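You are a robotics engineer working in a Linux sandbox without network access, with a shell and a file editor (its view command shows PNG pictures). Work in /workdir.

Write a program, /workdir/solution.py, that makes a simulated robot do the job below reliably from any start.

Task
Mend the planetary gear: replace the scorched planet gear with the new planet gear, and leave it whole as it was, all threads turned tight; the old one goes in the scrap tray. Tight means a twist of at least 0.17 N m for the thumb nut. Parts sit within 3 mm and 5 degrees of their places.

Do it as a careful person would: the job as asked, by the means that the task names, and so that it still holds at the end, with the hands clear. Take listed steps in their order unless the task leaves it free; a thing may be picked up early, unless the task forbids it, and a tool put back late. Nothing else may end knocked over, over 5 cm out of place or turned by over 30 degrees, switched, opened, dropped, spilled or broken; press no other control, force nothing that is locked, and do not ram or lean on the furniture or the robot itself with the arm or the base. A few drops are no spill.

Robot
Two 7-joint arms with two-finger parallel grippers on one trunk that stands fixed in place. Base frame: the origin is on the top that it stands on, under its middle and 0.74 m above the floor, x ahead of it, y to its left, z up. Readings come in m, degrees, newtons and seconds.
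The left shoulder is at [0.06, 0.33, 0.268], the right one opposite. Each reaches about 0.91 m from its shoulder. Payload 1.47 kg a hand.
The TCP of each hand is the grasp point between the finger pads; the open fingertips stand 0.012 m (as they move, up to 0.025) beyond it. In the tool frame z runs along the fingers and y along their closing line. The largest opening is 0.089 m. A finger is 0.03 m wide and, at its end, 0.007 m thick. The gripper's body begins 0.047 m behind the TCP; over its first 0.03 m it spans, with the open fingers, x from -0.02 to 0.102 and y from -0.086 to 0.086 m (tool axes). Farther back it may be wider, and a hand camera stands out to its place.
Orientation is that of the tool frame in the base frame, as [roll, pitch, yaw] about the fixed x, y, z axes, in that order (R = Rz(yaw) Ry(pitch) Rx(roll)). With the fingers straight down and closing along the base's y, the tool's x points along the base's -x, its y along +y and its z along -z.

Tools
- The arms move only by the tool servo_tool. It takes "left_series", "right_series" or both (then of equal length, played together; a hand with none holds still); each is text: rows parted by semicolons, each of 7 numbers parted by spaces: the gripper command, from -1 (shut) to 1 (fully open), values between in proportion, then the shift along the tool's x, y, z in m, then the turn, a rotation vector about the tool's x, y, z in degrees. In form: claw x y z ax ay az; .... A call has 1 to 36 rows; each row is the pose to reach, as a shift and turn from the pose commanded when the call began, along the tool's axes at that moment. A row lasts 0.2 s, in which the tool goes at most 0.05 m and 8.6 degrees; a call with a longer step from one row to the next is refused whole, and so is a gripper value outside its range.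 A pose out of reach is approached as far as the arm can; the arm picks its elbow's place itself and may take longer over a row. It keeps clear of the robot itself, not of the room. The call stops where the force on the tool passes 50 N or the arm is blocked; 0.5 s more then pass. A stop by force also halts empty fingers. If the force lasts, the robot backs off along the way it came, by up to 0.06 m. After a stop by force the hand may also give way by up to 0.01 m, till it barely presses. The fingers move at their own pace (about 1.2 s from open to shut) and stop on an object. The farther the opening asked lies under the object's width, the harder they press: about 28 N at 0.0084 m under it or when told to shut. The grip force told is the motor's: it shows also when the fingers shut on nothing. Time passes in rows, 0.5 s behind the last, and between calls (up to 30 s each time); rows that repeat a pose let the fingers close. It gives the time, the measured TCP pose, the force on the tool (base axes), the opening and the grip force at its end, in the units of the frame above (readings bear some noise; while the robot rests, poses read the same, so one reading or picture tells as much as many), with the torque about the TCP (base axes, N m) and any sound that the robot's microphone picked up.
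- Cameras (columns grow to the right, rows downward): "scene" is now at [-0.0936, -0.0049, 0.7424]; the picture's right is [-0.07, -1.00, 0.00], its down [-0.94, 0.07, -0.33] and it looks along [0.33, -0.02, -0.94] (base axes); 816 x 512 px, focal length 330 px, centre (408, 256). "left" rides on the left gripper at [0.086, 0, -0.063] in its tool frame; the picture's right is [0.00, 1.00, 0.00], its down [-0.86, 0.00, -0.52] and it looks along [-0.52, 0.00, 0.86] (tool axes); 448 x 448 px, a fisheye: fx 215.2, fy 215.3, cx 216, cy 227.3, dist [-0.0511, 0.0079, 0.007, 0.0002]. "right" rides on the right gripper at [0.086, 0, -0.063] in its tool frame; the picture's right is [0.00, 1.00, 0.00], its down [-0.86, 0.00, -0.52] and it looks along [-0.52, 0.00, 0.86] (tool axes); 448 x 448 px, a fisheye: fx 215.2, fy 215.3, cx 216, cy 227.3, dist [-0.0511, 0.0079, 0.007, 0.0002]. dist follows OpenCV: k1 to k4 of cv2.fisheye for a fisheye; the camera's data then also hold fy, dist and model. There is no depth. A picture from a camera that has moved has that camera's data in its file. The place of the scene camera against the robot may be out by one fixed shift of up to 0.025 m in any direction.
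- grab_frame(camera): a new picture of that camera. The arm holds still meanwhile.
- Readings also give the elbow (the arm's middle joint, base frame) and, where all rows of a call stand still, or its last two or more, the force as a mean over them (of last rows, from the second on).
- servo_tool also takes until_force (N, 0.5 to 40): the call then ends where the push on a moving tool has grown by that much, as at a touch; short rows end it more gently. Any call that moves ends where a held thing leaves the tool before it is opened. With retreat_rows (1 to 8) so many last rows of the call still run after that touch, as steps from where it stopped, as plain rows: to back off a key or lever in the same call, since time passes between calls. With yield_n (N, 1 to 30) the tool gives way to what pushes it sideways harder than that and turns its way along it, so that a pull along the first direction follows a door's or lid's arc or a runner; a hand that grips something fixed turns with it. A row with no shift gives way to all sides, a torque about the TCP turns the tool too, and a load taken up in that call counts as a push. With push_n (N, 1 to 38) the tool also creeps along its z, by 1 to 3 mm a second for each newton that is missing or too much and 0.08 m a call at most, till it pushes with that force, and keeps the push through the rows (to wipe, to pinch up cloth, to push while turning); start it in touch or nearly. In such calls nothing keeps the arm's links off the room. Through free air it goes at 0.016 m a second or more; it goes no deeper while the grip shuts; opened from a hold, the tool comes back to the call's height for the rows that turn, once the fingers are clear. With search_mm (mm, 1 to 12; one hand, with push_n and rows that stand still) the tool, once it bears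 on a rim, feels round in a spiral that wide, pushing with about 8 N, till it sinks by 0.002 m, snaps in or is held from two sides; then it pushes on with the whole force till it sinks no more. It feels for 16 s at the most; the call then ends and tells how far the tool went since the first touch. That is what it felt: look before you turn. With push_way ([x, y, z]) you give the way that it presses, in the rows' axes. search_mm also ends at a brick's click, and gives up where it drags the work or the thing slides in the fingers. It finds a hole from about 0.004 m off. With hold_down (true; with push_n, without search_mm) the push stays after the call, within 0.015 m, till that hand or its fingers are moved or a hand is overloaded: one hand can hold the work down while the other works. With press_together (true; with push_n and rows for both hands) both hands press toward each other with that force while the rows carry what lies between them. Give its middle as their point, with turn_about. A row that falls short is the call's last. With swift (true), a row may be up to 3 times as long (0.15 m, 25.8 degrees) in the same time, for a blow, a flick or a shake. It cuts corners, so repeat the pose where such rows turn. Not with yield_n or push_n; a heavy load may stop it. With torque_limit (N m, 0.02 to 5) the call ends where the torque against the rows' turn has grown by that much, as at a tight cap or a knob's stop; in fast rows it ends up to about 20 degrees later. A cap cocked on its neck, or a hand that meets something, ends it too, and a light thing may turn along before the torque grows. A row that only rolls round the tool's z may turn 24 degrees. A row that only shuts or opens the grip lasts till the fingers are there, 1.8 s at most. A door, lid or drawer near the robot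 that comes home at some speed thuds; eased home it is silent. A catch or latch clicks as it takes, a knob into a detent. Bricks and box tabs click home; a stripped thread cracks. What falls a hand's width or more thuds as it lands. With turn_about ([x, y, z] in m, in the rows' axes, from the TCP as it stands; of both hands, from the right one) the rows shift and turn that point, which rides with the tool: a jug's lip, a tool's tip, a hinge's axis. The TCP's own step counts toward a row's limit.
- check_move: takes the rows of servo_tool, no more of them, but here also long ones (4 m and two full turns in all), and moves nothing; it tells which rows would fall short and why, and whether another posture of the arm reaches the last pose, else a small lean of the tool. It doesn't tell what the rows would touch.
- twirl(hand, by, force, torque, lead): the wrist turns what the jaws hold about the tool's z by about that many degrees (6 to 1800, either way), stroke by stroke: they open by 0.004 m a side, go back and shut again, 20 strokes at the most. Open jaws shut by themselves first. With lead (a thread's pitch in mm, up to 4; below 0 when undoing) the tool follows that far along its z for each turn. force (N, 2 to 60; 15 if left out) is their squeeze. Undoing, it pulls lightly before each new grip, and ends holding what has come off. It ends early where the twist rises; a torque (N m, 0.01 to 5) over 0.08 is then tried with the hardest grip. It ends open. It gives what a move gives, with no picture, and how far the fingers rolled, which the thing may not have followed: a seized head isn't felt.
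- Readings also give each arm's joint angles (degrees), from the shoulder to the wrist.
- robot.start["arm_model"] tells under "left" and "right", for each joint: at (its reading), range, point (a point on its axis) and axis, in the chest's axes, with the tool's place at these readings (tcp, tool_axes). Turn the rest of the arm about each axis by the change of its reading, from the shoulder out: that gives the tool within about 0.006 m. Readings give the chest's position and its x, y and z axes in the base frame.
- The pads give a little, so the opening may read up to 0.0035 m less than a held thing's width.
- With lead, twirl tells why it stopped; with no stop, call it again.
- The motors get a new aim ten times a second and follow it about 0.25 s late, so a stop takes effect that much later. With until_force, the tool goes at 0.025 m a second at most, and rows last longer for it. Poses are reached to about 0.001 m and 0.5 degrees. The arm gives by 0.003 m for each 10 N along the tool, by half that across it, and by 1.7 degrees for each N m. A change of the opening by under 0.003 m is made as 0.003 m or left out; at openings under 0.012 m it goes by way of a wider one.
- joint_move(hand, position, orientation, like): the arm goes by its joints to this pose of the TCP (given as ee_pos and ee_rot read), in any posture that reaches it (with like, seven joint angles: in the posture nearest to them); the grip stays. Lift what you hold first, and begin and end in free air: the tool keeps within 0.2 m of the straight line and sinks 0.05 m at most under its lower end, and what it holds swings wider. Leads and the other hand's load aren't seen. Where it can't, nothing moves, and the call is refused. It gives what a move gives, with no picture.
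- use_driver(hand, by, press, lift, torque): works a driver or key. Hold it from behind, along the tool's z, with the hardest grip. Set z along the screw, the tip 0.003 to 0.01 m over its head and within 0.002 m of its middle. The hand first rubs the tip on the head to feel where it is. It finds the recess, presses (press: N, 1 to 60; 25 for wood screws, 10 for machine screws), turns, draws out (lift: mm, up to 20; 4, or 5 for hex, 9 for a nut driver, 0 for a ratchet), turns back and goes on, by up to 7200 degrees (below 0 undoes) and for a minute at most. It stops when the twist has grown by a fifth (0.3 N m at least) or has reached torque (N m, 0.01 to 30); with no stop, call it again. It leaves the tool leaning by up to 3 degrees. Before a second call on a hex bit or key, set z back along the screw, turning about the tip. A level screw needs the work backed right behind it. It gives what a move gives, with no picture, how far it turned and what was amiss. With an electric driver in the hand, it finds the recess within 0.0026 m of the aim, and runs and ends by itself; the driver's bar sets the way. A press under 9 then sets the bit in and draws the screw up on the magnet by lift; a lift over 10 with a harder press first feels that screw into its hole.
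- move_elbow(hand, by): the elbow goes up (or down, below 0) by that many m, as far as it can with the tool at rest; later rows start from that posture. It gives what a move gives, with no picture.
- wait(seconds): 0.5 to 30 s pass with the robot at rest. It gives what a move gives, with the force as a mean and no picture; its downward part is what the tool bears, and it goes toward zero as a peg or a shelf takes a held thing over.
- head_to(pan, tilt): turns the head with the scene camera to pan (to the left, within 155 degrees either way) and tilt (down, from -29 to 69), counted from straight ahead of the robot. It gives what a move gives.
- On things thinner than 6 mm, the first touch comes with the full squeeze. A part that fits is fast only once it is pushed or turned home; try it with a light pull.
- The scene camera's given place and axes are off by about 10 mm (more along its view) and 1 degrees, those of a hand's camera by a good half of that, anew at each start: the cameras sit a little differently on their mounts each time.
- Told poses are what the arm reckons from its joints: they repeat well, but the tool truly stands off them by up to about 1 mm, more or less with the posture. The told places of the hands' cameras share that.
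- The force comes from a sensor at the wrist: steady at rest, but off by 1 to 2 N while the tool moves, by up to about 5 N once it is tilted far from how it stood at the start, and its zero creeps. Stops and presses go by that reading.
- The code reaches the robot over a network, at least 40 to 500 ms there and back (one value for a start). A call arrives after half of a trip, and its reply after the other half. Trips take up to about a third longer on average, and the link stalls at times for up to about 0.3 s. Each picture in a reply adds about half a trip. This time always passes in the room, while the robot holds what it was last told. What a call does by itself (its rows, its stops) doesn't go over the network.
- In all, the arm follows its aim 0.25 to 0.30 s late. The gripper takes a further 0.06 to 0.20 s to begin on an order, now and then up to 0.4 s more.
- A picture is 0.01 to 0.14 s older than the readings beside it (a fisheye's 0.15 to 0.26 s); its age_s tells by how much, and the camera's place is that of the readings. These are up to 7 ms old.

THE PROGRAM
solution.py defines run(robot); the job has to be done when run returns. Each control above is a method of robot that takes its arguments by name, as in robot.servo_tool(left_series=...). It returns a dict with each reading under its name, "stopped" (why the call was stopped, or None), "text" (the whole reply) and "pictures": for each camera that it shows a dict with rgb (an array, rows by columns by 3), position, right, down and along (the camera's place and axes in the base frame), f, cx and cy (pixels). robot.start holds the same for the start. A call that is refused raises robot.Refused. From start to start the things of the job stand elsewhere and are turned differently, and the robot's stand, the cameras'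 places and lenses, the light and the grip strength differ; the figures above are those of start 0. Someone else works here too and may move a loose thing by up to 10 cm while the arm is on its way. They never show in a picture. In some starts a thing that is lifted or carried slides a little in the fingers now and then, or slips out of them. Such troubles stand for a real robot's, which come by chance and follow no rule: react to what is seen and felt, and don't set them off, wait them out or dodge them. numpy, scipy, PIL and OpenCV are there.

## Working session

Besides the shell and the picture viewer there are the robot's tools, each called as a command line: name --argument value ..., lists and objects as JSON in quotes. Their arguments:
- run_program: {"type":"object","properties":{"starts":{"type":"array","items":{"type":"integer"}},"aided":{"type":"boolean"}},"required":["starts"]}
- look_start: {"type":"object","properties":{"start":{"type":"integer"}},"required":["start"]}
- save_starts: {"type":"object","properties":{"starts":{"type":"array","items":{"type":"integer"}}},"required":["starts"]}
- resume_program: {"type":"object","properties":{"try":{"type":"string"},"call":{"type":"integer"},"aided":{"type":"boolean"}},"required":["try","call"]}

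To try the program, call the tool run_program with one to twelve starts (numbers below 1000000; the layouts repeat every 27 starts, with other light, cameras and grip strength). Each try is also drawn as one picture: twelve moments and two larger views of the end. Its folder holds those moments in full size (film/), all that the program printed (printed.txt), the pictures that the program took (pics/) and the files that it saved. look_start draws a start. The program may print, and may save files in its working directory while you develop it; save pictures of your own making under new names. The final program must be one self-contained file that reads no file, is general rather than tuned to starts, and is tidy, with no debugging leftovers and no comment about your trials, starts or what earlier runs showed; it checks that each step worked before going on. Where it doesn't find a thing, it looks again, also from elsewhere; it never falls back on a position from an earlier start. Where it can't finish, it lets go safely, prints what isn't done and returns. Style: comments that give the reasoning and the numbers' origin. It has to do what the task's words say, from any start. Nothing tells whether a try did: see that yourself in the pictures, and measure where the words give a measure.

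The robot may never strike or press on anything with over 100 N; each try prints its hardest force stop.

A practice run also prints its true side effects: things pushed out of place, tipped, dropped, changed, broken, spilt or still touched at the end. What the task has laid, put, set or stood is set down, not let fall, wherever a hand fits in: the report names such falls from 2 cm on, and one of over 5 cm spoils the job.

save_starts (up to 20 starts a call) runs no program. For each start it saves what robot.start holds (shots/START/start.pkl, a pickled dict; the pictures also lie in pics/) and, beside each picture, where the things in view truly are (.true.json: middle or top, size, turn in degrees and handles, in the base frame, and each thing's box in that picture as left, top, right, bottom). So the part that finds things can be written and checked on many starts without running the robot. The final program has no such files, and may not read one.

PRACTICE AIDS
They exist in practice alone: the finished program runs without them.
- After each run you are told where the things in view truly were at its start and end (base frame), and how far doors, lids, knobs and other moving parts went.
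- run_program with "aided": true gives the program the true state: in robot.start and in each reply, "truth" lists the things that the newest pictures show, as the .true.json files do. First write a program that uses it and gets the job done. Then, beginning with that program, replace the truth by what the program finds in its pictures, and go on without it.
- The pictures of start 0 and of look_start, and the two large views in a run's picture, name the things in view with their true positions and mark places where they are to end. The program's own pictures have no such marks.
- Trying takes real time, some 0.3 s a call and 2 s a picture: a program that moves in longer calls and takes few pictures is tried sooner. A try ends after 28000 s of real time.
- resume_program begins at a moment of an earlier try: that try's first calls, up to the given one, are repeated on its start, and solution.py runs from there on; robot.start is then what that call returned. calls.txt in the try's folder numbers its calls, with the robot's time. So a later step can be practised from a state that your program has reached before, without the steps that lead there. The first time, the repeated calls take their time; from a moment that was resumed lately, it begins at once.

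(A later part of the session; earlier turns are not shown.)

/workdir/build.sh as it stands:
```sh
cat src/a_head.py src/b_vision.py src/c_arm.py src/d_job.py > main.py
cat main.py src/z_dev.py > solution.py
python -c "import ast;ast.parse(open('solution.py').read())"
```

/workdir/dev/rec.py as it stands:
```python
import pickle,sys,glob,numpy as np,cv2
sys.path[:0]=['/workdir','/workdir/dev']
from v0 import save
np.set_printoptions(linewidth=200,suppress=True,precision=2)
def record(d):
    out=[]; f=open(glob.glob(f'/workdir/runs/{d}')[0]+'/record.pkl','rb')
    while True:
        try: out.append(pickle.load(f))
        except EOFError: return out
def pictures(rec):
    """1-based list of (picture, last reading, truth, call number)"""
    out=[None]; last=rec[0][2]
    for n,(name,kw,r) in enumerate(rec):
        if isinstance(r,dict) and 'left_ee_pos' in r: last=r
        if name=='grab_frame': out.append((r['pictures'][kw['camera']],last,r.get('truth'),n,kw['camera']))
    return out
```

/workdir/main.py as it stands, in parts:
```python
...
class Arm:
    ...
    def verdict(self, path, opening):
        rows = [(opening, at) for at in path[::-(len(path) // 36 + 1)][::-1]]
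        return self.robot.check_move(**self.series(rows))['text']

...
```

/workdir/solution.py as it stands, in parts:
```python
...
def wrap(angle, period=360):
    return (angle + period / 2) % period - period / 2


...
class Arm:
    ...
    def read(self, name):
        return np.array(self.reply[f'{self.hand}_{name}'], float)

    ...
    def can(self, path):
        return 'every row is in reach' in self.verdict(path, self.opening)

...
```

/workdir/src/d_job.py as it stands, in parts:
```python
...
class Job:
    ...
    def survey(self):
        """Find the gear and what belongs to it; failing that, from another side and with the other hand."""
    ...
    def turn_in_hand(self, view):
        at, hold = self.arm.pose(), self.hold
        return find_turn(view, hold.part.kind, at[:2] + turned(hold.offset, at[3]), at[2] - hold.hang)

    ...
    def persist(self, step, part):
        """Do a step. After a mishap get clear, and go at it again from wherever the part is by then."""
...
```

View /tmp/w.png

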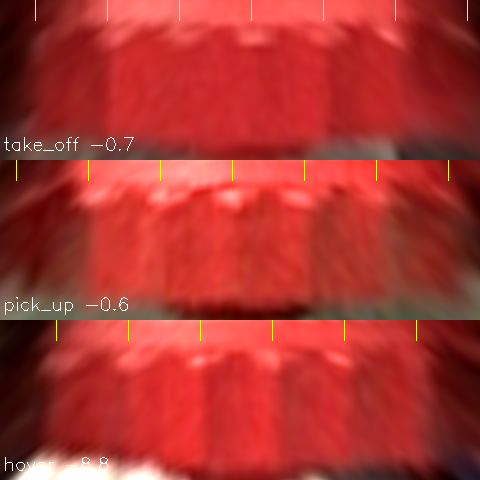

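run_program --starts '[124,130,133,134,135,136,137,138,139,140]'

```text
start 124: the program ran to its end; ended at 1271 s after 629 calls; force stops 0; side effects: none; picture: runs/052_start124/film.png
truly, at the start (base frame, m): ring gear middle [0.155, 0.035, 0.022], turned 0.0 degrees; planet gear middle [0.2, 0.035, 0.026], turned 10.0 degrees; planet gear middle [0.132, 0.074, 0.026], turned 130.0 degrees; planet gear middle [0.185, -0.12, 0.012], turned -139.0 degrees; sun gear middle [0.155, 0.035, 0.045], turned 0.0 degrees; planet carrier middle [0.166, 0.035, 0.049], turned -90.0 degrees; thumb nut middle [0.2, 0.035, 0.056], turned -90.0 degrees; thumb nut middle [0.133, 0.074, 0.056], turned -90.0 degrees; thumb nut middle [0.132, -0.004, 0.056], turned -90.0 degrees; hand wheel middle [0.155, 0.035, 0.078], turned 0.0 degrees; scorched planet gear middle [0.133, -0.004, 0.026], turned -110.0 degrees; scrap top [0.022, -0.155, 0.004], turned -76.0 degrees; leaflet middle [0.349, 0.121, 0.133], turned -90.0 degrees
truly, at the end (base frame, m): ring gear middle [0.155, 0.035, 0.022], turned 0.0 degrees; bronze bush middle [0.2, 0.035, 0.025], turned -90.0 degrees; planet gear middle [0.2, 0.035, 0.026], turned 10.0 degrees; bronze bush middle [0.132, 0.074, 0.025], turned -90.0 degrees; planet gear middle [0.133, 0.074, 0.026], turned 131.0 degrees; bronze bush middle [0.133, -0.004, 0.025], turned -88.0 degrees; planet gear middle [0.133, -0.005, 0.026], turned -10.0 degrees; sun gear middle [0.155, 0.035, 0.045], turned 0.0 degrees; planet carrier middle [0.15, 0.025, 0.049], turned 150.0 degrees; thumb nut middle [0.2, 0.035, 0.056], turned -164.0 degrees; thumb nut middle [0.133, 0.074, 0.056], turned 25.0 degrees; thumb nut middle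 [0.133, -0.004, 0.056], turned 16.0 degrees; hand wheel middle [0.155, 0.035, 0.078], turned -1.0 degrees; scorched planet gear middle [0.02, -0.154, 0.016], turned -170.0 degrees; scrap top [0.022, -0.155, 0.004], turned -76.0 degrees; leaflet middle [0.419, -0.935, 0.133], turned -90.0 degrees
Mishap with the carrier: the fingers are empty
Mishap with the carrier: the arm does not get there
The planetary gear is mended. Thumb nuts: 0.28 N m, 0.27 N m, 0.28 N m

start 130: the program ran to its end; ended at 1211 s after 566 calls; force stops 0; side effects: none; picture: runs/052_start130/film.png
truly, at the start (base frame, m): ring gear middle [0.155, 0.035, 0.022], turned 0.0 degrees; planet gear middle [0.2, 0.035, 0.026], turned 10.0 degrees; planet gear middle [0.133, 0.074, 0.026], turned 130.0 degrees; planet gear middle [0.21, -0.113, 0.012], turned -23.0 degrees; sun gear middle [0.155, 0.035, 0.045], turned 0.0 degrees; planet carrier middle [0.166, 0.035, 0.049], turned -90.0 degrees; thumb nut middle [0.2, 0.035, 0.056], turned -90.0 degrees; thumb nut middle [0.133, 0.074, 0.056], turned -90.0 degrees; thumb nut middle [0.132, -0.004, 0.056], turned -90.0 degrees; hand wheel middle [0.155, 0.035, 0.078], turned 0.0 degrees; scorched planet gear middle [0.132, -0.004, 0.026], turned -110.0 degrees; scrap top [0.074, -0.147, 0.004], turned -2.0 degrees; leaflet middle [0.426, 0.116, 0.133], turned -105.0 degrees
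truly, at the end (base frame, m): ring gear middle [0.155, 0.035, 0.022], turned 0.0 degrees; planet gear middle [0.2, 0.035, 0.026], turned 10.0 degrees; planet gear middle [0.133, 0.074, 0.026], turned 130.0 degrees; planet gear middle [0.133, -0.004, 0.026], turned 111.0 degrees; sun gear middle [0.155, 0.035, 0.045], turned 0.0 degrees; planet carrier middle [0.166, 0.035, 0.049], turned -90.0 degrees; thumb nut middle [0.2, 0.035, 0.056], turned 8.0 degrees; thumb nut middle [0.133, 0.074, 0.056], turned 10.0 degrees; thumb nut middle [0.132, -0.004, 0.056], turned 147.0 degrees; hand wheel middle [0.155, 0.035, 0.078], turned 0.0 degrees; scorched planet gear middle [0.074, -0.148, 0.016], turned -169.0 degrees; scrap top [0.074, -0.147, 0.004], turned -2.0 degrees; leaflet middle [0.418, -0.935, 0.133], turned -90.0 degrees; vacuum gauge middle [0.21, -0.81, 0.018], turned -90.0 degrees; wheel middle [0.095, 0.86, 0.025], turned 0.0 degrees; spacer middle [0.105, 0.79, 0.027], turned -90.0 degrees
Mishap with the thumb nut: the thumb nut has slid in the fingers
The planetary gear is mended. Thumb nuts: 0.30 N m, 0.34 N m, 0.29 N m

start 133: the program ran to its end; ended at 1004 s after 534 calls; force stops 0; side effects: none; picture: runs/052_start133/film.png
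truly, at the start (base frame, m): ring gear middle [0.145, -0.035, 0.022], turned -180.0 degrees; planet gear middle [0.1, -0.035, 0.026], turned -170.0 degrees; planet gear middle [0.168, -0.074, 0.026], turned -50.0 degrees; planet gear middle [0.131, 0.118, 0.012], turned -82.0 degrees; sun gear middle [0.145, -0.035, 0.045], turned -180.0 degrees; planet carrier middle [0.134, -0.035, 0.049], turned 90.0 degrees; thumb nut middle [0.1, -0.035, 0.056], turned 90.0 degrees; thumb nut middle [0.167, -0.074, 0.056], turned 90.0 degrees; thumb nut middle [0.168, 0.004, 0.056], turned 90.0 degrees; hand wheel middle [0.145, -0.035, 0.078], turned -180.0 degrees; scorched planet gear middle [0.167, 0.004, 0.026], turned 70.0 degrees; scrap top [0.22, 0.24, 0.004], turned 90.0 degrees; scrap tray middle [0.22, 0.24, 0.012], turned 90.0 degrees
truly, at the end (base frame, m): ring gear middle [0.145, -0.035, 0.022], turned -180.0 degrees; planet gear middle [0.1, -0.035, 0.026], turned -170.0 degrees; planet gear middle [0.167, -0.074, 0.026], turned -50.0 degrees; planet gear middle [0.167, 0.004, 0.026], turned -30.0 degrees; sun gear middle [0.145, -0.035, 0.045], turned 180.0 degrees; planet carrier middle [0.134, -0.035, 0.049], turned 90.0 degrees; thumb nut middle [0.1, -0.035, 0.056], turned -168.0 degrees; thumb nut middle [0.168, -0.074, 0.056], turned -164.0 degrees; thumb nut middle [0.167, 0.004, 0.056], turned 101.0 degrees; hand wheel middle [0.145, -0.035, 0.078], turned -178.0 degrees; scorched planet gear middle [0.217, 0.241, 0.016], turned 11.0 degrees; scrap top [0.22, 0.24, 0.004], turned 90.0 degrees; wheel middle [0.206, -0.86, 0.025], turned 180.0 degrees; spacer middle [0.195, -0.79, 0.027], turned 90.0 degrees; wheel chock middle [0.205, -0.86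, 0.004], turned 90.0 degrees; gear motor middle [0.285, -0.857, 0.01], turned -90.0 degrees
The planetary gear is mended. Thumb nuts: 0.32 N m, 0.30 N m, 0.27 N m

start 134: the program ran to its end; ended at 1144 s after 565 calls; force stops 0; side effects: none; picture: runs/052_start134/film.png
truly, at the start (base frame, m): ring gear middle [0.145, -0.035, 0.022], turned -180.0 degrees; planet gear middle [0.1, -0.035, 0.026], turned -170.0 degrees; planet gear middle [0.168, -0.074, 0.026], turned -50.0 degrees; planet gear middle [0.113, 0.105, 0.012], turned 109.0 degrees; sun gear middle [0.145, -0.035, 0.045], turned -180.0 degrees; planet carrier middle [0.134, -0.035, 0.049], turned 90.0 degrees; thumb nut middle [0.1, -0.035, 0.056], turned 90.0 degrees; thumb nut middle [0.167, -0.074, 0.056], turned 90.0 degrees; thumb nut middle [0.168, 0.004, 0.056], turned 90.0 degrees; hand wheel middle [0.145, -0.035, 0.078], turned -180.0 degrees; scorched planet gear middle [0.167, 0.004, 0.026], turned 70.0 degrees; scrap top [0.22, 0.24, 0.004], turned 90.0 degrees; scrap tray middle [0.22, 0.24, 0.012], turned 90.0 degrees
truly, at the end (base frame, m): ring gear middle [0.145, -0.034, 0.022], turned 180.0 degrees; planet gear middle [0.1, -0.035, 0.026], turned -172.0 degrees; planet gear middle [0.168, -0.074, 0.026], turned -51.0 degrees; planet gear middle [0.167, 0.004, 0.026], turned 171.0 degrees; sun gear middle [0.145, -0.035, 0.045], turned -179.0 degrees; planet carrier middle [0.134, -0.035, 0.049], turned 90.0 degrees; thumb nut middle [0.1, -0.035, 0.056], turned -168.0 degrees; thumb nut middle [0.167, -0.074, 0.056], turned -171.0 degrees; thumb nut middle [0.167, 0.004, 0.056], turned 104.0 degrees; hand wheel middle [0.145, -0.035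, 0.078], turned 179.0 degrees; scorched planet gear middle [0.217, 0.241, 0.016], turned 11.0 degrees; scrap top [0.22, 0.24, 0.004], turned 90.0 degrees; wheel middle [0.206, -0.86, 0.025], turned 180.0 degrees; spacer middle [0.195, -0.79, 0.027], turned 90.0 degrees; wheel chock middle [0.205, -0.86, 0.004], turned 90.0 degrees; gear motor middle [0.285, -0.857, 0.01], turned -90.0 degrees
Mishap with the new planet: the new planet does not go home
The planetary gear is mended. Thumb nuts: 0.27 N m, 0.28 N m, 0.28 N m

start 135: the program ran to its end; ended at 1046 s after 542 calls; force stops 0; side effects: none; picture: runs/052_start135/film.png
truly, at the start (base frame, m): ring gear middle [0.145, -0.035, 0.022], turned -180.0 degrees; planet gear middle [0.1, -0.035, 0.026], turned -170.0 degrees; planet gear middle [0.168, -0.074, 0.026], turned -50.0 degrees; planet gear middle [0.268, 0.085, 0.012], turned 5.0 degrees; sun gear middle [0.145, -0.035, 0.045], turned -180.0 degrees; planet carrier middle [0.134, -0.035, 0.049], turned 90.0 degrees; thumb nut middle [0.1, -0.035, 0.056], turned 90.0 degrees; thumb nut middle [0.167, -0.074, 0.056], turned 90.0 degrees; thumb nut middle [0.168, 0.004, 0.056], turned 90.0 degrees; hand wheel middle [0.145, -0.035, 0.078], turned -180.0 degrees; scorched planet gear middle [0.167, 0.004, 0.026], turned 70.0 degrees; scrap top [0.22, 0.24, 0.004], turned 90.0 degrees; scrap tray middle [0.22, 0.24, 0.012], turned 90.0 degrees
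truly, at the end (base frame, m): ring gear middle [0.145, -0.035, 0.022], turned 180.0 degrees; planet gear middle [0.1, -0.035, 0.026], turned -170.0 degrees; planet gear middle [0.167, -0.074, 0.026], turned -51.0 degrees; planet gear middle [0.168, 0.004, 0.026], turned 71.0 degrees; sun gear middle [0.145, -0.035, 0.045], turned 180.0 degrees; planet carrier middle [0.134, -0.035, 0.049], turned 90.0 degrees; thumb nut middle [0.1, -0.035, 0.056], turned -173.0 degrees; thumb nut middle [0.167, -0.074, 0.056], turned -150.0 degrees; thumb nut middle [0.167, 0.004, 0.056], turned -175.0 degrees; hand wheel middle [0.145, -0.035, 0.078], turned 179.0 degrees; scorched planet gear middle [0.217, 0.238, 0.016], turned 11.0 degrees; scrap top [0.22, 0.24, 0.004], turned 90.0 degrees; wheel middle [0.206, -0.86, 0.025], turned 180.0 degrees; spacer middle [0.195, -0.79, 0.027], turned 90.0 degrees; wheel chock middle [0.205, -0.86, 0.004], turned 90.0 degrees; gear motor middle [0.285, -0.857, 0.01], turned -90.0 degrees
The planetary gear is mended. Thumb nuts: 0.32 N m, 0.27 N m, 0.30 N m

start 136: the program ran to its end; ended at 1096 s after 600 calls; force stops 0; side effects: none; picture: runs/052_start136/film.png
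truly, at the start (base frame, m): ring gear middle [0.145, 0.065, 0.022], turned -180.0 degrees; planet gear middle [0.1, 0.065, 0.026], turned -170.0 degrees; planet gear middle [0.168, 0.026, 0.026], turned -50.0 degrees; planet gear middle [0.2, 0.224, 0.012], turned -124.0 degrees; sun gear middle [0.145, 0.065, 0.045], turned -180.0 degrees; planet carrier middle [0.134, 0.065, 0.049], turned 90.0 degrees; thumb nut middle [0.1, 0.065, 0.056], turned 90.0 degrees; thumb nut middle [0.167, 0.026, 0.056], turned 90.0 degrees; thumb nut middle [0.168, 0.104, 0.056], turned 90.0 degrees; hand wheel middle [0.145, 0.065, 0.078], turned -180.0 degrees; scorched planet gear middle [0.167, 0.104, 0.026], turned 70.0 degrees; scrap top [0.22, 0.34, 0.004], turned 90.0 degrees; scrap tray middle [0.22, 0.34, 0.012], turned 90.0 degrees
truly, at the end (base frame, m): ring gear middle [0.145, 0.065, 0.022], turned -180.0 degrees; planet gear middle [0.1, 0.065, 0.026], turned -171.0 degrees; planet gear middle [0.167, 0.026, 0.026], turned -51.0 degrees; planet gear middle [0.167, 0.105, 0.026], turned -71.0 degrees; sun gear middle [0.145, 0.065, 0.045], turned -179.0 degrees; planet carrier middle [0.133, 0.065, 0.049], turned 90.0 degrees; thumb nut middle [0.1, 0.065, 0.056], turned -144.0 degrees; thumb nut middle [0.167, 0.026, 0.056], turned -98.0 degrees; thumb nut middle [0.167, 0.104, 0.056], turned 167.0 degrees; hand wheel middle [0.145, 0.065, 0.078], turned -179.0 degrees; scorched planet gear middle [0.223, 0.342, 0.016], turned 12.0 degrees; scrap top [0.22, 0.34, 0.004], turned 90.0 degrees; robot chassis middle [0.152, -0.895, 0.03], turned 90.0 degrees; gripper plate middle [0.185, 0.84, 0.024], turned 94.0 degrees; vacuum gauge middle [0.09, 0.91, 0.018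], turned 90.0 degrees; wheel middle [0.206, -0.76, 0.025], turned 180.0 degrees
The planetary gear is mended. Thumb nuts: 0.29 N m, 0.28 N m, 0.30 N m

start 137: the program ran to its end; ended at 1107 s after 632 calls; force stops 0; side effects: none; picture: runs/052_start137/film.png
truly, at the start (base frame, m): ring gear middle [0.145, 0.065, 0.022], turned -180.0 degrees; planet gear middle [0.1, 0.065, 0.026], turned -170.0 degrees; planet gear middle [0.168, 0.026, 0.026], turned -50.0 degrees; planet gear middle [0.215, 0.207, 0.012], turned 66.0 degrees; sun gear middle [0.145, 0.065, 0.045], turned -180.0 degrees; planet carrier middle [0.134, 0.065, 0.049], turned 90.0 degrees; thumb nut middle [0.1, 0.065, 0.056], turned 90.0 degrees; thumb nut middle [0.167, 0.026, 0.056], turned 90.0 degrees; thumb nut middle [0.168, 0.104, 0.056], turned 90.0 degrees; hand wheel middle [0.145, 0.065, 0.078], turned -180.0 degrees; scorched planet gear middle [0.167, 0.104, 0.026], turned 70.0 degrees; scrap top [0.22, 0.34, 0.004], turned 90.0 degrees; scrap tray middle [0.22, 0.34, 0.012], turned 90.0 degrees
truly, at the end (base frame, m): ring gear middle [0.145, 0.065, 0.022], turned -180.0 degrees; planet gear middle [0.1, 0.065, 0.026], turned -170.0 degrees; planet gear middle [0.167, 0.026, 0.026], turned -50.0 degrees; planet gear middle [0.168, 0.104, 0.026], turned 130.0 degrees; sun gear middle [0.145, 0.065, 0.045], turned -180.0 degrees; planet carrier middle [0.134, 0.065, 0.049], turned 90.0 degrees; thumb nut middle [0.1, 0.065, 0.056], turned -166.0 degrees; thumb nut middle [0.167, 0.026, 0.056], turned -105.0 degrees; thumb nut middle [0.167, 0.104, 0.056], turned 111.0 degrees; hand wheel middle [0.145, 0.065, 0.078], turned -179.0 degrees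; scorched planet gear middle [0.223, 0.338, 0.016], turned 13.0 degrees; scrap top [0.22, 0.34, 0.004], turned 90.0 degrees; robot chassis middle [0.152, -0.895, 0.03], turned 90.0 degrees; vacuum gauge middle [0.09, 0.91, 0.018], turned 90.0 degrees; gripper plate middle [0.185, 0.84, 0.024], turned 94.0 degrees; wheel middle [0.206, -0.76, 0.025], turned 180.0 degrees
Mishap with the thumb nut: the thumb nut has slid in the fingers
The planetary gear is mended. Thumb nuts: 0.32 N m, 0.27 N m, 0.29 N m

start 138: the program ran to its end; ended at 1047 s after 525 calls; force stops 0; side effects: none; picture: runs/052_start138/film.png
truly, at the start (base frame, m): ring gear middle [0.145, -0.035, 0.022], turned -180.0 degrees; planet gear middle [0.1, -0.035, 0.026], turned -170.0 degrees; planet gear middle [0.168, -0.074, 0.026], turned -50.0 degrees; planet gear middle [0.05, 0.123, 0.012], turned -21.0 degrees; sun gear middle [0.145, -0.035, 0.045], turned -180.0 degrees; planet carrier middle [0.134, -0.035, 0.049], turned 90.0 degrees; thumb nut middle [0.1, -0.035, 0.056], turned 90.0 degrees; thumb nut middle [0.167, -0.074, 0.056], turned 90.0 degrees; thumb nut middle [0.168, 0.004, 0.056], turned 90.0 degrees; hand wheel middle [0.145, -0.035, 0.078], turned -180.0 degrees; scorched planet gear middle [0.167, 0.004, 0.026], turned 70.0 degrees; scrap top [0.22, 0.24, 0.004], turned 90.0 degrees; scrap tray middle [0.22, 0.24, 0.012], turned 90.0 degrees
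truly, at the end (base frame, m): ring gear middle [0.145, -0.035, 0.022], turned -180.0 degrees; planet gear middle [0.1, -0.035, 0.026], turned -170.0 degrees; planet gear middle [0.168, -0.074, 0.026], turned -50.0 degrees; planet gear middle [0.167, 0.004, 0.026], turned 31.0 degrees; sun gear middle [0.145, -0.035, 0.045], turned 180.0 degrees; planet carrier middle [0.134, -0.035, 0.049], turned 90.0 degrees; thumb nut middle [0.1, -0.035, 0.056], turned -164.0 degrees; thumb nut middle [0.167, -0.074, 0.056], turned -167.0 degrees; thumb nut middle [0.168, 0.004, 0.056], turned 150.0 degrees; hand wheel middle [0.145, -0.035, 0.078], turned 180.0 degrees; scorched planet gear middle [0.216, 0.239, 0.016], turned 10.0 degrees; scrap top [0.22, 0.24, 0.004], turned 90.0 degrees; wheel middle [0.206, -0.86, 0.025], turned 180.0 degrees; spacer middle [0.195, -0.79, 0.027], turned 90.0 degrees; wheel chock middle [0.205, -0.86, 0.004], turned 90.0 degrees; gear motor middle [0.285, -0.857, 0.01], turned -90.0 degrees
The planetary gear is mended. Thumb nuts: 0.30 N m, 0.27 N m, 0.31 N m

start 139: the program ran to its end; ended at 1057 s after 635 calls; force stops 0; side effects: none; picture: runs/052_start139/film.png
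truly, at the start (base frame, m): ring gear middle [0.155, 0.035, 0.022], turned 0.0 degrees; planet gear middle [0.2, 0.035, 0.026], turned 10.0 degrees; planet gear middle [0.132, 0.074, 0.026], turned 130.0 degrees; planet gear middle [0.097, -0.091, 0.012], turned -69.0 degrees; sun gear middle [0.155, 0.035, 0.045], turned 0.0 degrees; planet carrier middle [0.166, 0.035, 0.049], turned -90.0 degrees; thumb nut middle [0.2, 0.035, 0.056], turned -90.0 degrees; thumb nut middle [0.133, 0.074, 0.056], turned -90.0 degrees; thumb nut middle [0.132, -0.004, 0.056], turned -90.0 degrees; hand wheel middle [0.155, 0.035, 0.078], turned 0.0 degrees; scorched planet gear middle [0.133, -0.004, 0.026], turned -110.0 degrees; scrap top [0.104, -0.211, 0.004], turned -169.0 degrees; leaflet middle [0.436, 0.068, 0.133], turned -106.0 degrees; scrap tray middle [0.104, -0.211, 0.012], turned -169.0 degrees
truly, at the end (base frame, m): ring gear middle [0.155, 0.035, 0.022], turned 0.0 degrees; planet gear middle [0.2, 0.035, 0.026], turned 10.0 degrees; planet gear middle [0.133, 0.074, 0.026], turned 130.0 degrees; planet gear middle [0.132, -0.004, 0.026], turned -10.0 degrees; sun gear middle [0.155, 0.035, 0.045], turned 0.0 degrees; planet carrier middle [0.15, 0.025, 0.049], turned 150.0 degrees; thumb nut middle [0.2, 0.035, 0.056], turned 23.0 degrees; thumb nut middle [0.133, 0.074, 0.056], turned -15.0 degrees; thumb nut middle [0.133, -0.004, 0.056], turned 8.0 degrees; hand wheel middle [0.155, 0.035, 0.078], turned 1.0 degrees; scorched planet gear middle [0.105, -0.208, 0.016], turned -147.0 degrees; scrap top [0.104, -0.211, 0.004], turned -169.0 degrees; leaflet middle [0.419, -0.935, 0.133], turned -90.0 degrees; vacuum gauge middle [0.21, -0.81, 0.018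], turned -90.0 degrees; gauge stand middle [0.21, -0.81, 0.005], turned -90.0 degrees; leaflet middle [0.449, 0.995, 0.133], turned -90.0 degrees
The planetary gear is mended. Thumb nuts: 0.35 N m, 0.30 N m, 0.28 N m

start 140: the program ran to its end; ended at 1146 s after 528 calls; force stops 0; side effects: none; picture: runs/052_start140/film.png
truly, at the start (base frame, m): ring gear middle [0.145, -0.085, 0.022], turned -180.0 degrees; planet gear middle [0.1, -0.085, 0.026], turned -170.0 degrees; planet gear middle [0.168, -0.124, 0.026], turned -50.0 degrees; planet gear middle [0.18, 0.079, 0.012], turned 97.0 degrees; sun gear middle [0.145, -0.085, 0.045], turned -180.0 degrees; planet carrier middle [0.134, -0.085, 0.049], turned 90.0 degrees; thumb nut middle [0.1, -0.085, 0.056], turned 90.0 degrees; thumb nut middle [0.167, -0.124, 0.056], turned 90.0 degrees; thumb nut middle [0.168, -0.046, 0.056], turned 90.0 degrees; hand wheel middle [0.145, -0.085, 0.078], turned -180.0 degrees; scorched planet gear middle [0.167, -0.046, 0.026], turned 70.0 degrees; scrap top [0.22, 0.19, 0.004], turned 90.0 degrees; scrap tray middle [0.22, 0.19, 0.012], turned 90.0 degrees
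truly, at the end (base frame, m): ring gear middle [0.145, -0.085, 0.022], turned -180.0 degrees; planet gear middle [0.1, -0.085, 0.026], turned -170.0 degrees; planet gear middle [0.167, -0.124, 0.026], turned -50.0 degrees; planet gear middle [0.167, -0.046, 0.026], turned 150.0 degrees; sun gear middle [0.145, -0.085, 0.045], turned -179.0 degrees; planet carrier middle [0.133, -0.085, 0.049], turned 90.0 degrees; thumb nut middle [0.1, -0.085, 0.056], turned -165.0 degrees; thumb nut middle [0.167, -0.124, 0.056], turned -165.0 degrees; thumb nut middle [0.167, -0.046, 0.056], turned 154.0 degrees; hand wheel middle [0.145, -0.085, 0.078], turned -179.0 degrees; scorched planet gear middle [0.216, 0.191, 0.016], turned 11.0 degrees; scrap top [0.22, 0.19, 0.004], turned 90.0 degrees; wheel middle [0.206, -0.91, 0.025], turned 180.0 degrees; spacer middle [0.195, -0.84, 0.027], turned 90.0 degrees; spacer middle [0.195, -0.8, 0.027], turned 90.0 degrees; spacer middle [0.195, -0.76, 0.027], turned 90.0 degrees
The planetary gear is mended. Thumb nuts: 0.29 N m, 0.27 N m, 0.31 N m
```

```bash
cd /workdir && grep -h "wheel turn" runs/052_*/log.txt; echo; grep -v margin runs/052_start134/log.txt | grep -A22 "picked new planet" | head -50 | cut -c1-200; echo; grep -v margin runs/052_start139/log.txt | grep -i carrier | cut -c1-200
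```

```text
1241s c613 p75 wheel turn -0.4142 -0.0000 -0.7527
1180s c550 p65 wheel turn 0.9758 0.0000 0.1484
 977s c518 p60 wheel turn 0.3165 0.0000 1.5247
1115s c549 p68 wheel turn -1.4141 0.0000 -1.1334
1020s c527 p60 wheel turn -0.4653 -0.0000 -0.9395
1073s c587 p66 wheel turn -1.3436 0.0000 0.3577
1084s c619 p72 wheel turn 0.3010 0.0000 1.3231
1020s c510 p60 wheel turn 0.3480 -0.0000 -0.0984
1035s c622 p60 wheel turn -0.5195 0.0000 0.3860
1119s c514 p62 wheel turn -0.0869 -0.0000 1.1980

 527s c249 p34 picked new planet expected [-0.0004 -0.0000] seen [-0.0002 -0.0002]
 533s c254 p35 hover new planet [-0.0002 -0.0002] [-0.0003 -0.0002] 0.0636
 533s c254 p35 planet turn -1.2821
 542s c259 p35 probe new planet [0.0000 0.0000] foot 0.0291 F [-0.4000 0.80 -0.1000]
 544s c260 p35 home new planet 0 0.0023 F [-0.3000 0.3000 0.70]
 548s c262 p35 home new planet 5 0.0023 F [-0.70 1.0 1.0]
 552s c264 p35 home new planet 10 0.0023 F [-0.4000 1.1 0.70]
 557s c266 p35 home new planet 10 0.0023 F [-0.3000 0.3000 1.0]
 557s c266 p35 MISHAP new planet Trouble('the new planet does not go home')
 562s c270 p36 over spot new planet [0.1374 0.0968] 0.0000 0.0404
 566s c272 p36 set down new planet 0.0024 True
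 570s c276 p37 parked ([0.1372 0.0965], 6.6383) [0.1371 0.0967] 9.1243
 586s c289 p40 picked new planet expected [0.0001 0.0000] seen [-0.0001 -0.0001]
 592s c294 p41 hover new planet [-0.0001 -0.0001] [-0.0001 -0.0001] 0.0635
 592s c294 p41 planet turn -1.2080
 602s c299 p41 probe new planet [0.0000 0.0000] foot 0.0292 F [-0.4000 0.60 0.1000]
 604s c300 p41 home new planet 0 -0.0001 F [-0.50 0.60 0.2000]
 606s c302 p42 train off -3.9540
 609s c305 p43 train off -2.1079
 612s c308 p44 train off 0.2982
 632s c323 p47 picked carrier expected [0.0003 0.0000] seen [0.0001 -0.0001]
 640s c328 p48 hover carrier [0.0001 -0.0001] [0.0002 -0.0003] 0.0862
 640s c328 p48 carrier turn -0.6739
 648s c332 p48 probe carrier [0.0000 0.0000] foot 0.0656 F [-0.1000 0.2000 -0.70]
 651s c334 p48 home carrier 0 -0.0002 F [-0.2000 0.60 0.3000]
 655s c338 p49 fitted carrier -0.1739
 672s c351 p52 picked thumb nut expected [0.0001 0.0000] seen [-0.0000 -0.0000]
 679s c356 p53 hover thumb nut [-0.0000 -0.0000] [-0.0003 -0.0001] 0.0635
 684s c359 p53 probe thumb nut [0.0000 0.0000] foot 0.0509 F [-0.4000 0.90 0.80]
 706s c368 p53 fast at 0.0020 -5.0000
 787s c393 p53 STOPPED servo_tool stopped in row 5 (right hand): the torque grew by the amount asked; the commanded pose is now the measured one
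 789s c394 p53 screw 15
 793s c398 p53 tighten 0.00 0.10 0.20 0.24 0.30
 798s c402 p54 fitted thumb nut [0.0001 0.0002]
 816s c415 p57 picked thumb nut expected [0.0005 0.0000] seen [-0.0006 -0.0001]

 442s c209 p25 gripped carrier expected [-0.0001 0.0001] seen [-0.0007 -0.0000] above 0.0001
 451s c214 p26 over spot carrier [0.2712 0.2388] 0.0000 0.0397
 455s c216 p26 set down carrier 0.0001 True
 557s c375 p39 picked carrier expected [-0.0000 0.0000] seen [-0.0000 -0.0001]
 564s c380 p40 hover carrier [-0.0000 -0.0001] [-0.0001 -0.0000] 0.0860
 564s c380 p40 carrier turn -0.5753
 570s c384 p40 probe carrier [0.0000 0.0000] foot 0.0666 F [0.2000 0.50 -0.80]
 574s c386 p40 home carrier 0 -0.0002 F [0.3000 0.80 0.1000]
 577s c390 p41 fitted carrier -0.0753
```

```bash
cd /workdir && grep -v margin runs/052_start139/log.txt | sed -n '/over spot carrier/,/hover carrier/p' | cut -c1-220; python - <<'E'
import sys; sys.path[:0]=['/workdir','/workdir/dev']
from rec import *
rec=record('052_start139')
for n in range(335,384):
    name,kw,r=rec[n]
    if name=='check_move': print(n,name,r['text'][:170].replace('\n',' '))
    elif isinstance(r,dict) and 'left_ee_pos' in r: print(n,name,r['left_ee_pos'],r['left_ee_rot'])
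E
```

```text
 451s c214 p26 over spot carrier [0.2712 0.2388] 0.0000 0.0397
 455s c216 p26 set down carrier 0.0001 True
 459s c220 p27 parked ([0.2716 0.2382], 0.0000) [0.2713 0.2381] -120.0753
 473s c230 p28 gripped scorched planet expected [0.0003 0.0006] seen None above 0.0006
 483s c240 p29 tray ([0.1012 -0.2202], 0) ([0.1042 -0.2082], 12) [0.1012 -0.2202 0.0468 -66.0 0.0000 -0.0000] 0.0366
 489s c247 p30 tray ([0.1042 -0.2082], 12) ([0.1042 -0.2112], 12) [0.1042 -0.2082 0.0468 22.0 -0.0000 -0.0000] 0.0360
 494s c249 p30 set down scorched planet 0.0003 True
 499s c254 p31 in tray 1.1168
 514s c267 p34 picked new planet expected [0.0003 0.0000] seen [0.0002 -0.0002]
 519s c272 p35 hover new planet [0.0002 -0.0002] [-0.0000 -0.0001] 0.0634
 519s c272 p35 planet turn 0.4085
 527s c277 p35 probe new planet [0.0000 0.0000] foot 0.0290 F [0.3000 0.60 -0.50]
 529s c278 p35 home new planet 0 -0.0001 F [0.4000 0.60 0.0000]
 530s c280 p36 train off -0.0427
 557s c375 p39 picked carrier expected [-0.0000 0.0000] seen [-0.0000 -0.0001]
 564s c380 p40 hover carrier [-0.0000 -0.0001] [-0.0001 -0.0000] 0.0860
335 check_move left hand would fall short: row 24, 25 (row 24: the arm would meet the robot's body; short by 0.009 m and 0.0 degrees; another posture of the arm reaches the last pose)
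336 check_move left hand would fall short: row 25, 26 (row 25: the arm would meet the robot's body; short by 0.019 m and 0.0 degrees; another posture of the arm reaches the last pose)
337 check_move left hand would fall short: row 16, 17 (row 16: the arm would meet the robot's body; short by 0.015 m and 0.0 degrees; another posture of the arm reaches the last pose)
338 check_move left hand would fall short: row 18, 19 (row 18: the arm would meet the robot's body; short by 0.015 m and 0.0 degrees; another posture of the arm reaches the last pose)
339 check_move left hand would fall short: row 26, 27 (row 26: the arm would meet the robot's body; short by 0.014 m and 0.0 degrees; another posture of the arm reaches the last pose)
340 check_move left hand would fall short: row 26, 27 (row 26: the arm would meet the robot's body; short by 0.021 m and 0.0 degrees; another posture of the arm reaches the last pose)
341 check_move left hand would fall short: row 27, 28 (row 27: the arm would meet the robot's body; short by 0.018 m and 0.0 degrees; another posture of the arm reaches the last pose)
342 check_move left hand would fall short: row 18, 19 (row 18: the arm would meet the robot's body; short by 0.01 m and 0.0 degrees; another posture of the arm reaches the last pose)
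343 check_move left hand would fall short: row 10 (row 10: the arm would meet the robot's body; short by 0.009 m and 0.0 degrees; another posture of the arm reaches the last pose)
344 check_move left hand would fall short: row 11 (row 11: the arm would meet the robot's body; short by 0.009 m and 0.0 degrees; another posture of the arm reaches the last pose)
345 check_move left hand would fall short: row 11 (row 11: the arm would meet the robot's body; short by 0.008 m and 0.0 degrees; another posture of the arm reaches the last pose)
346 check_move left hand would fall short: row 12 (row 12: the arm would meet the robot's body; short by 0.01 m and 0.0 degrees; another posture of the arm reaches the last pose)
347 check_move left hand would fall short: row 11 (row 11: the arm would meet the robot's body; short by 0.009 m and 0.0 degrees; another posture of the arm reaches the last pose)
348 check_move left hand would fall short: row 10, 11 (row 10: the arm would meet the robot's body; short by 0.028 m and 0.0 degrees; another posture of the arm reaches the last pose)
349 check_move left hand would fall short: row 15, 16 (row 15: the arm would meet the robot's body; short by 0.027 m and 0.0 degrees; another posture of the arm reaches the last pose)
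350 check_move left hand would fall short: row 15, 16 (row 15: the arm would meet the robot's body; short by 0.028 m and 0.0 degrees; another posture of the arm reaches the last pose)
351 check_move left hand would fall short: row 16, 17 (row 16: the arm would meet the robot's body; short by 0.028 m and 0.0 degrees; another posture of the arm reaches the last pose)
352 check_move left hand would fall short: row 11, 12 (row 11: the arm would meet the robot's body; short by 0.026 m and 0.0 degrees; another posture of the arm reaches the last pose)
353 check_move left hand would fall short: row 21, 22 (row 21: the arm would meet the robot's body; short by 0.013 m and 0.0 degrees; another posture of the arm reaches the last pose)
354 check_move left hand would fall short: row 29, 30 (row 29: the arm would meet the robot's body; short by 0.009 m and 0.0 degrees; another posture of the arm reaches the last pose)
355 check_move left hand would fall short: row 29, 30 (row 29: the arm would meet the robot's body; short by 0.018 m and 0.0 degrees; another posture of the arm reaches the last pose)
356 check_move left hand would fall short: row 30, 31 (row 30: the arm would meet the robot's body; short by 0.017 m and 0.0 degrees; another posture of the arm reaches the last pose)
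357 check_move left hand would fall short: row 22, 23 (row 22: the arm would meet the robot's body; short by 0.009 m and 0.0 degrees; another posture of the arm reaches the last pose)
358 check_move left hand would fall short: row 11 (row 11: the arm would meet the robot's body; short by 0.028 m and 0.0 degrees; another posture of the arm reaches the last pose)
359 check_move left hand would fall short: row 15 (row 15: the arm would meet the robot's body; short by 0.018 m and 0.0 degrees; another posture of the arm reaches the last pose)
360 check_move left hand would fall short: row 14 (row 14: the arm would meet the robot's body; short by 0.008 m and 0.0 degrees; another posture of the arm reaches the last pose)
361 check_move left hand would fall short: row 16 (row 16: the arm would meet the robot's body; short by 0.027 m and 0.0 degrees; another posture of the arm reaches the last pose)
362 check_move left hand would fall short: row 12 (row 12: the arm would meet the robot's body; short by 0.031 m and 0.0 degrees; another posture of the arm reaches the last pose)
363 check_move every row is in reach
364 servo_tool [0.2714, 0.2386, 0.1245] [179.9, 0.3, 112.7]
365 wait [0.2713, 0.2384, 0.1243] [179.7, 0.1, 112.6]
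367 servo_tool [0.2713, 0.2384, 0.1243] [179.7, 0.1, 112.6]
368 servo_tool [0.2716, 0.2379, 0.0728] [179.8, 0.1, 112.6]
369 wait [0.2718, 0.2379, 0.073] [179.7, 0.1, 112.6]
371 servo_tool [0.2717, 0.2379, 0.073] [179.7, 0.1, 112.6]
372 servo_tool [0.2713, 0.2376, 0.0327] [179.8, 0.1, 112.6]
373 servo_tool [0.2719, 0.2377, 0.0327] [180.0, 0.1, 112.5]
374 wait [0.2719, 0.2377, 0.0327] [180.0, 0.1, 112.6]
376 servo_tool [0.2715, 0.2378, 0.0423] [180.0, 0.0, 112.6]
377 check_move every row is in reach
378 servo_tool [0.1548, 0.0353, 0.1186] [179.8, -0.2, -7.7]
379 wait [0.1548, 0.0355, 0.1187] [179.8, -0.2, -7.6]
381 servo_tool [0.155, 0.0348, 0.1121] [179.8, -0.2, -8.1]
382 servo_tool [0.1557, 0.035, 0.1117] [179.9, -0.2, -8.1]
383 servo_tool [0.1552, 0.0349, 0.1117] [179.9, -0.2, -8.1]
```

```bash
cd /workdir && sh build.sh && python dev/final.py && cp final.py solution.py && cp final.py old/final_v14.py && cp -r src old/src_v14 && diff old/final_v13.py solution.py; grep -n -E "open\(|pickle|traceback|note\(|truth" solution.py; python -m py_compile solution.py && echo ok
```

```text
never called run
1894 lines
55a56
> FLUTES = 20                # round the hand wheel
382c383
<     """Azimuth of a planet's tooth or of a carrier's arm; 0 for a round part; None if they lack."""
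---
>     """Azimuth of a planet's tooth, a carrier's arm or a wheel's ridge; 0 for a nut; None if teeth or arms lack."""
388c389,399
<     if kind is not CARRIER:
---
>     if kind is WHEEL:
>         # The shading of the wall jumps at each ridge between two flutes, and the ridge's top catches the light.
>         # Together they give the turn to 1.5 degrees, but only from as close as the fingers.
>         angles = azimuth(view.place[:2] - centre) + np.arange(-45, 45, 0.5)
>         levels = foot + np.linspace(0.016, 0.025, 19)[:, None]
>         wall = view.sample(np.tile(centre + 0.02 * unit(angles), (len(levels), 1, 1)), levels) + 8
>         slope = ndimage.gaussian_filter1d(np.log(wall[:13, :, 0].mean(0)), 2.5, order=1)
>         top = np.log(wall[14:].mean((0, 2)))
>         cues = abs(slope - np.median(slope)), top - ndimage.gaussian_filter1d(top, 20)
>         return phase(sum(cue / (cue.std() + 1e-9) for cue in cues), angles, FLUTES)[0]
>     if kind is NUT:
1073a1085
>         self.ridge = None  # how the wheel stood at first, as the azimuth of one of its ridges
1329c1341
<         seen = self.inspect(part, hang)[1]
---
>         view, seen = self.inspect(part, hang)
1333a1346,1347
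>         if kind is WHEEL and self.ridge is None:
>             self.ridge = self.turn_in_hand(view)
1728,1729c1742,1747
<         arm, hang = self.arm, self.hold.hang
<         yaw = self.hover([float(np.clip(wrap(-self.hold.turn), -limit, limit)) for limit in (120, 86, 0)])[0]
---
>         arm, hang, flute = self.arm, self.hold.hang, 360 / FLUTES
>         yaw, view = self.hover([float(np.clip(wrap(-self.hold.turn), -limit, limit)) for limit in (120, 86, 0)])
>         # A fall may have turned it. It has no mark, so it is as it was once its flutes stand where they stood.
>         yaw += wrap(self.ridge - self.turn_in_hand(view), flute)
>         if not arm.can(roll(arm.aim, yaw - arm.aim[3])):
>             yaw -= math.copysign(flute, yaw)
1824a1843
>                 print(f'Mishap with the {part.kind.name}: {trouble}')
ok
```

```bash
cd /workdir && python - <<'E'
f='src/d_job.py'; s=open(f).read()
a="""        yaw += wrap(self.ridge - self.turn_in_hand(view), flute)
        if not arm.can("""
b="""        yaw += 0 if self.ridge is None else wrap(self.ridge - self.turn_in_hand(view), flute)
        if not arm.can("""
assert s.count(a)==1; open(f,'w').write(s.replace(a,b))
E
sh build.sh && cat >> solution.py <<'E'


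def _wheel_only(self):
    self.survey()
    self.persist(self.stand_on_mat, self.wheel)
    rng = np.random.default_rng(int(self.robot.start['pictures']['scene']['rgb'].sum()))
    wrong = rng.choice([7, -8, 26, -45, 99, -99, 135, 171])
    self.wheel.turn += wrong
    print('misled by', wrong)
    self.persist(self.fit, self.wheel)
    return ['(wheel only)']


Job.work = _wheel_only
E
```

```text
(no output)
```

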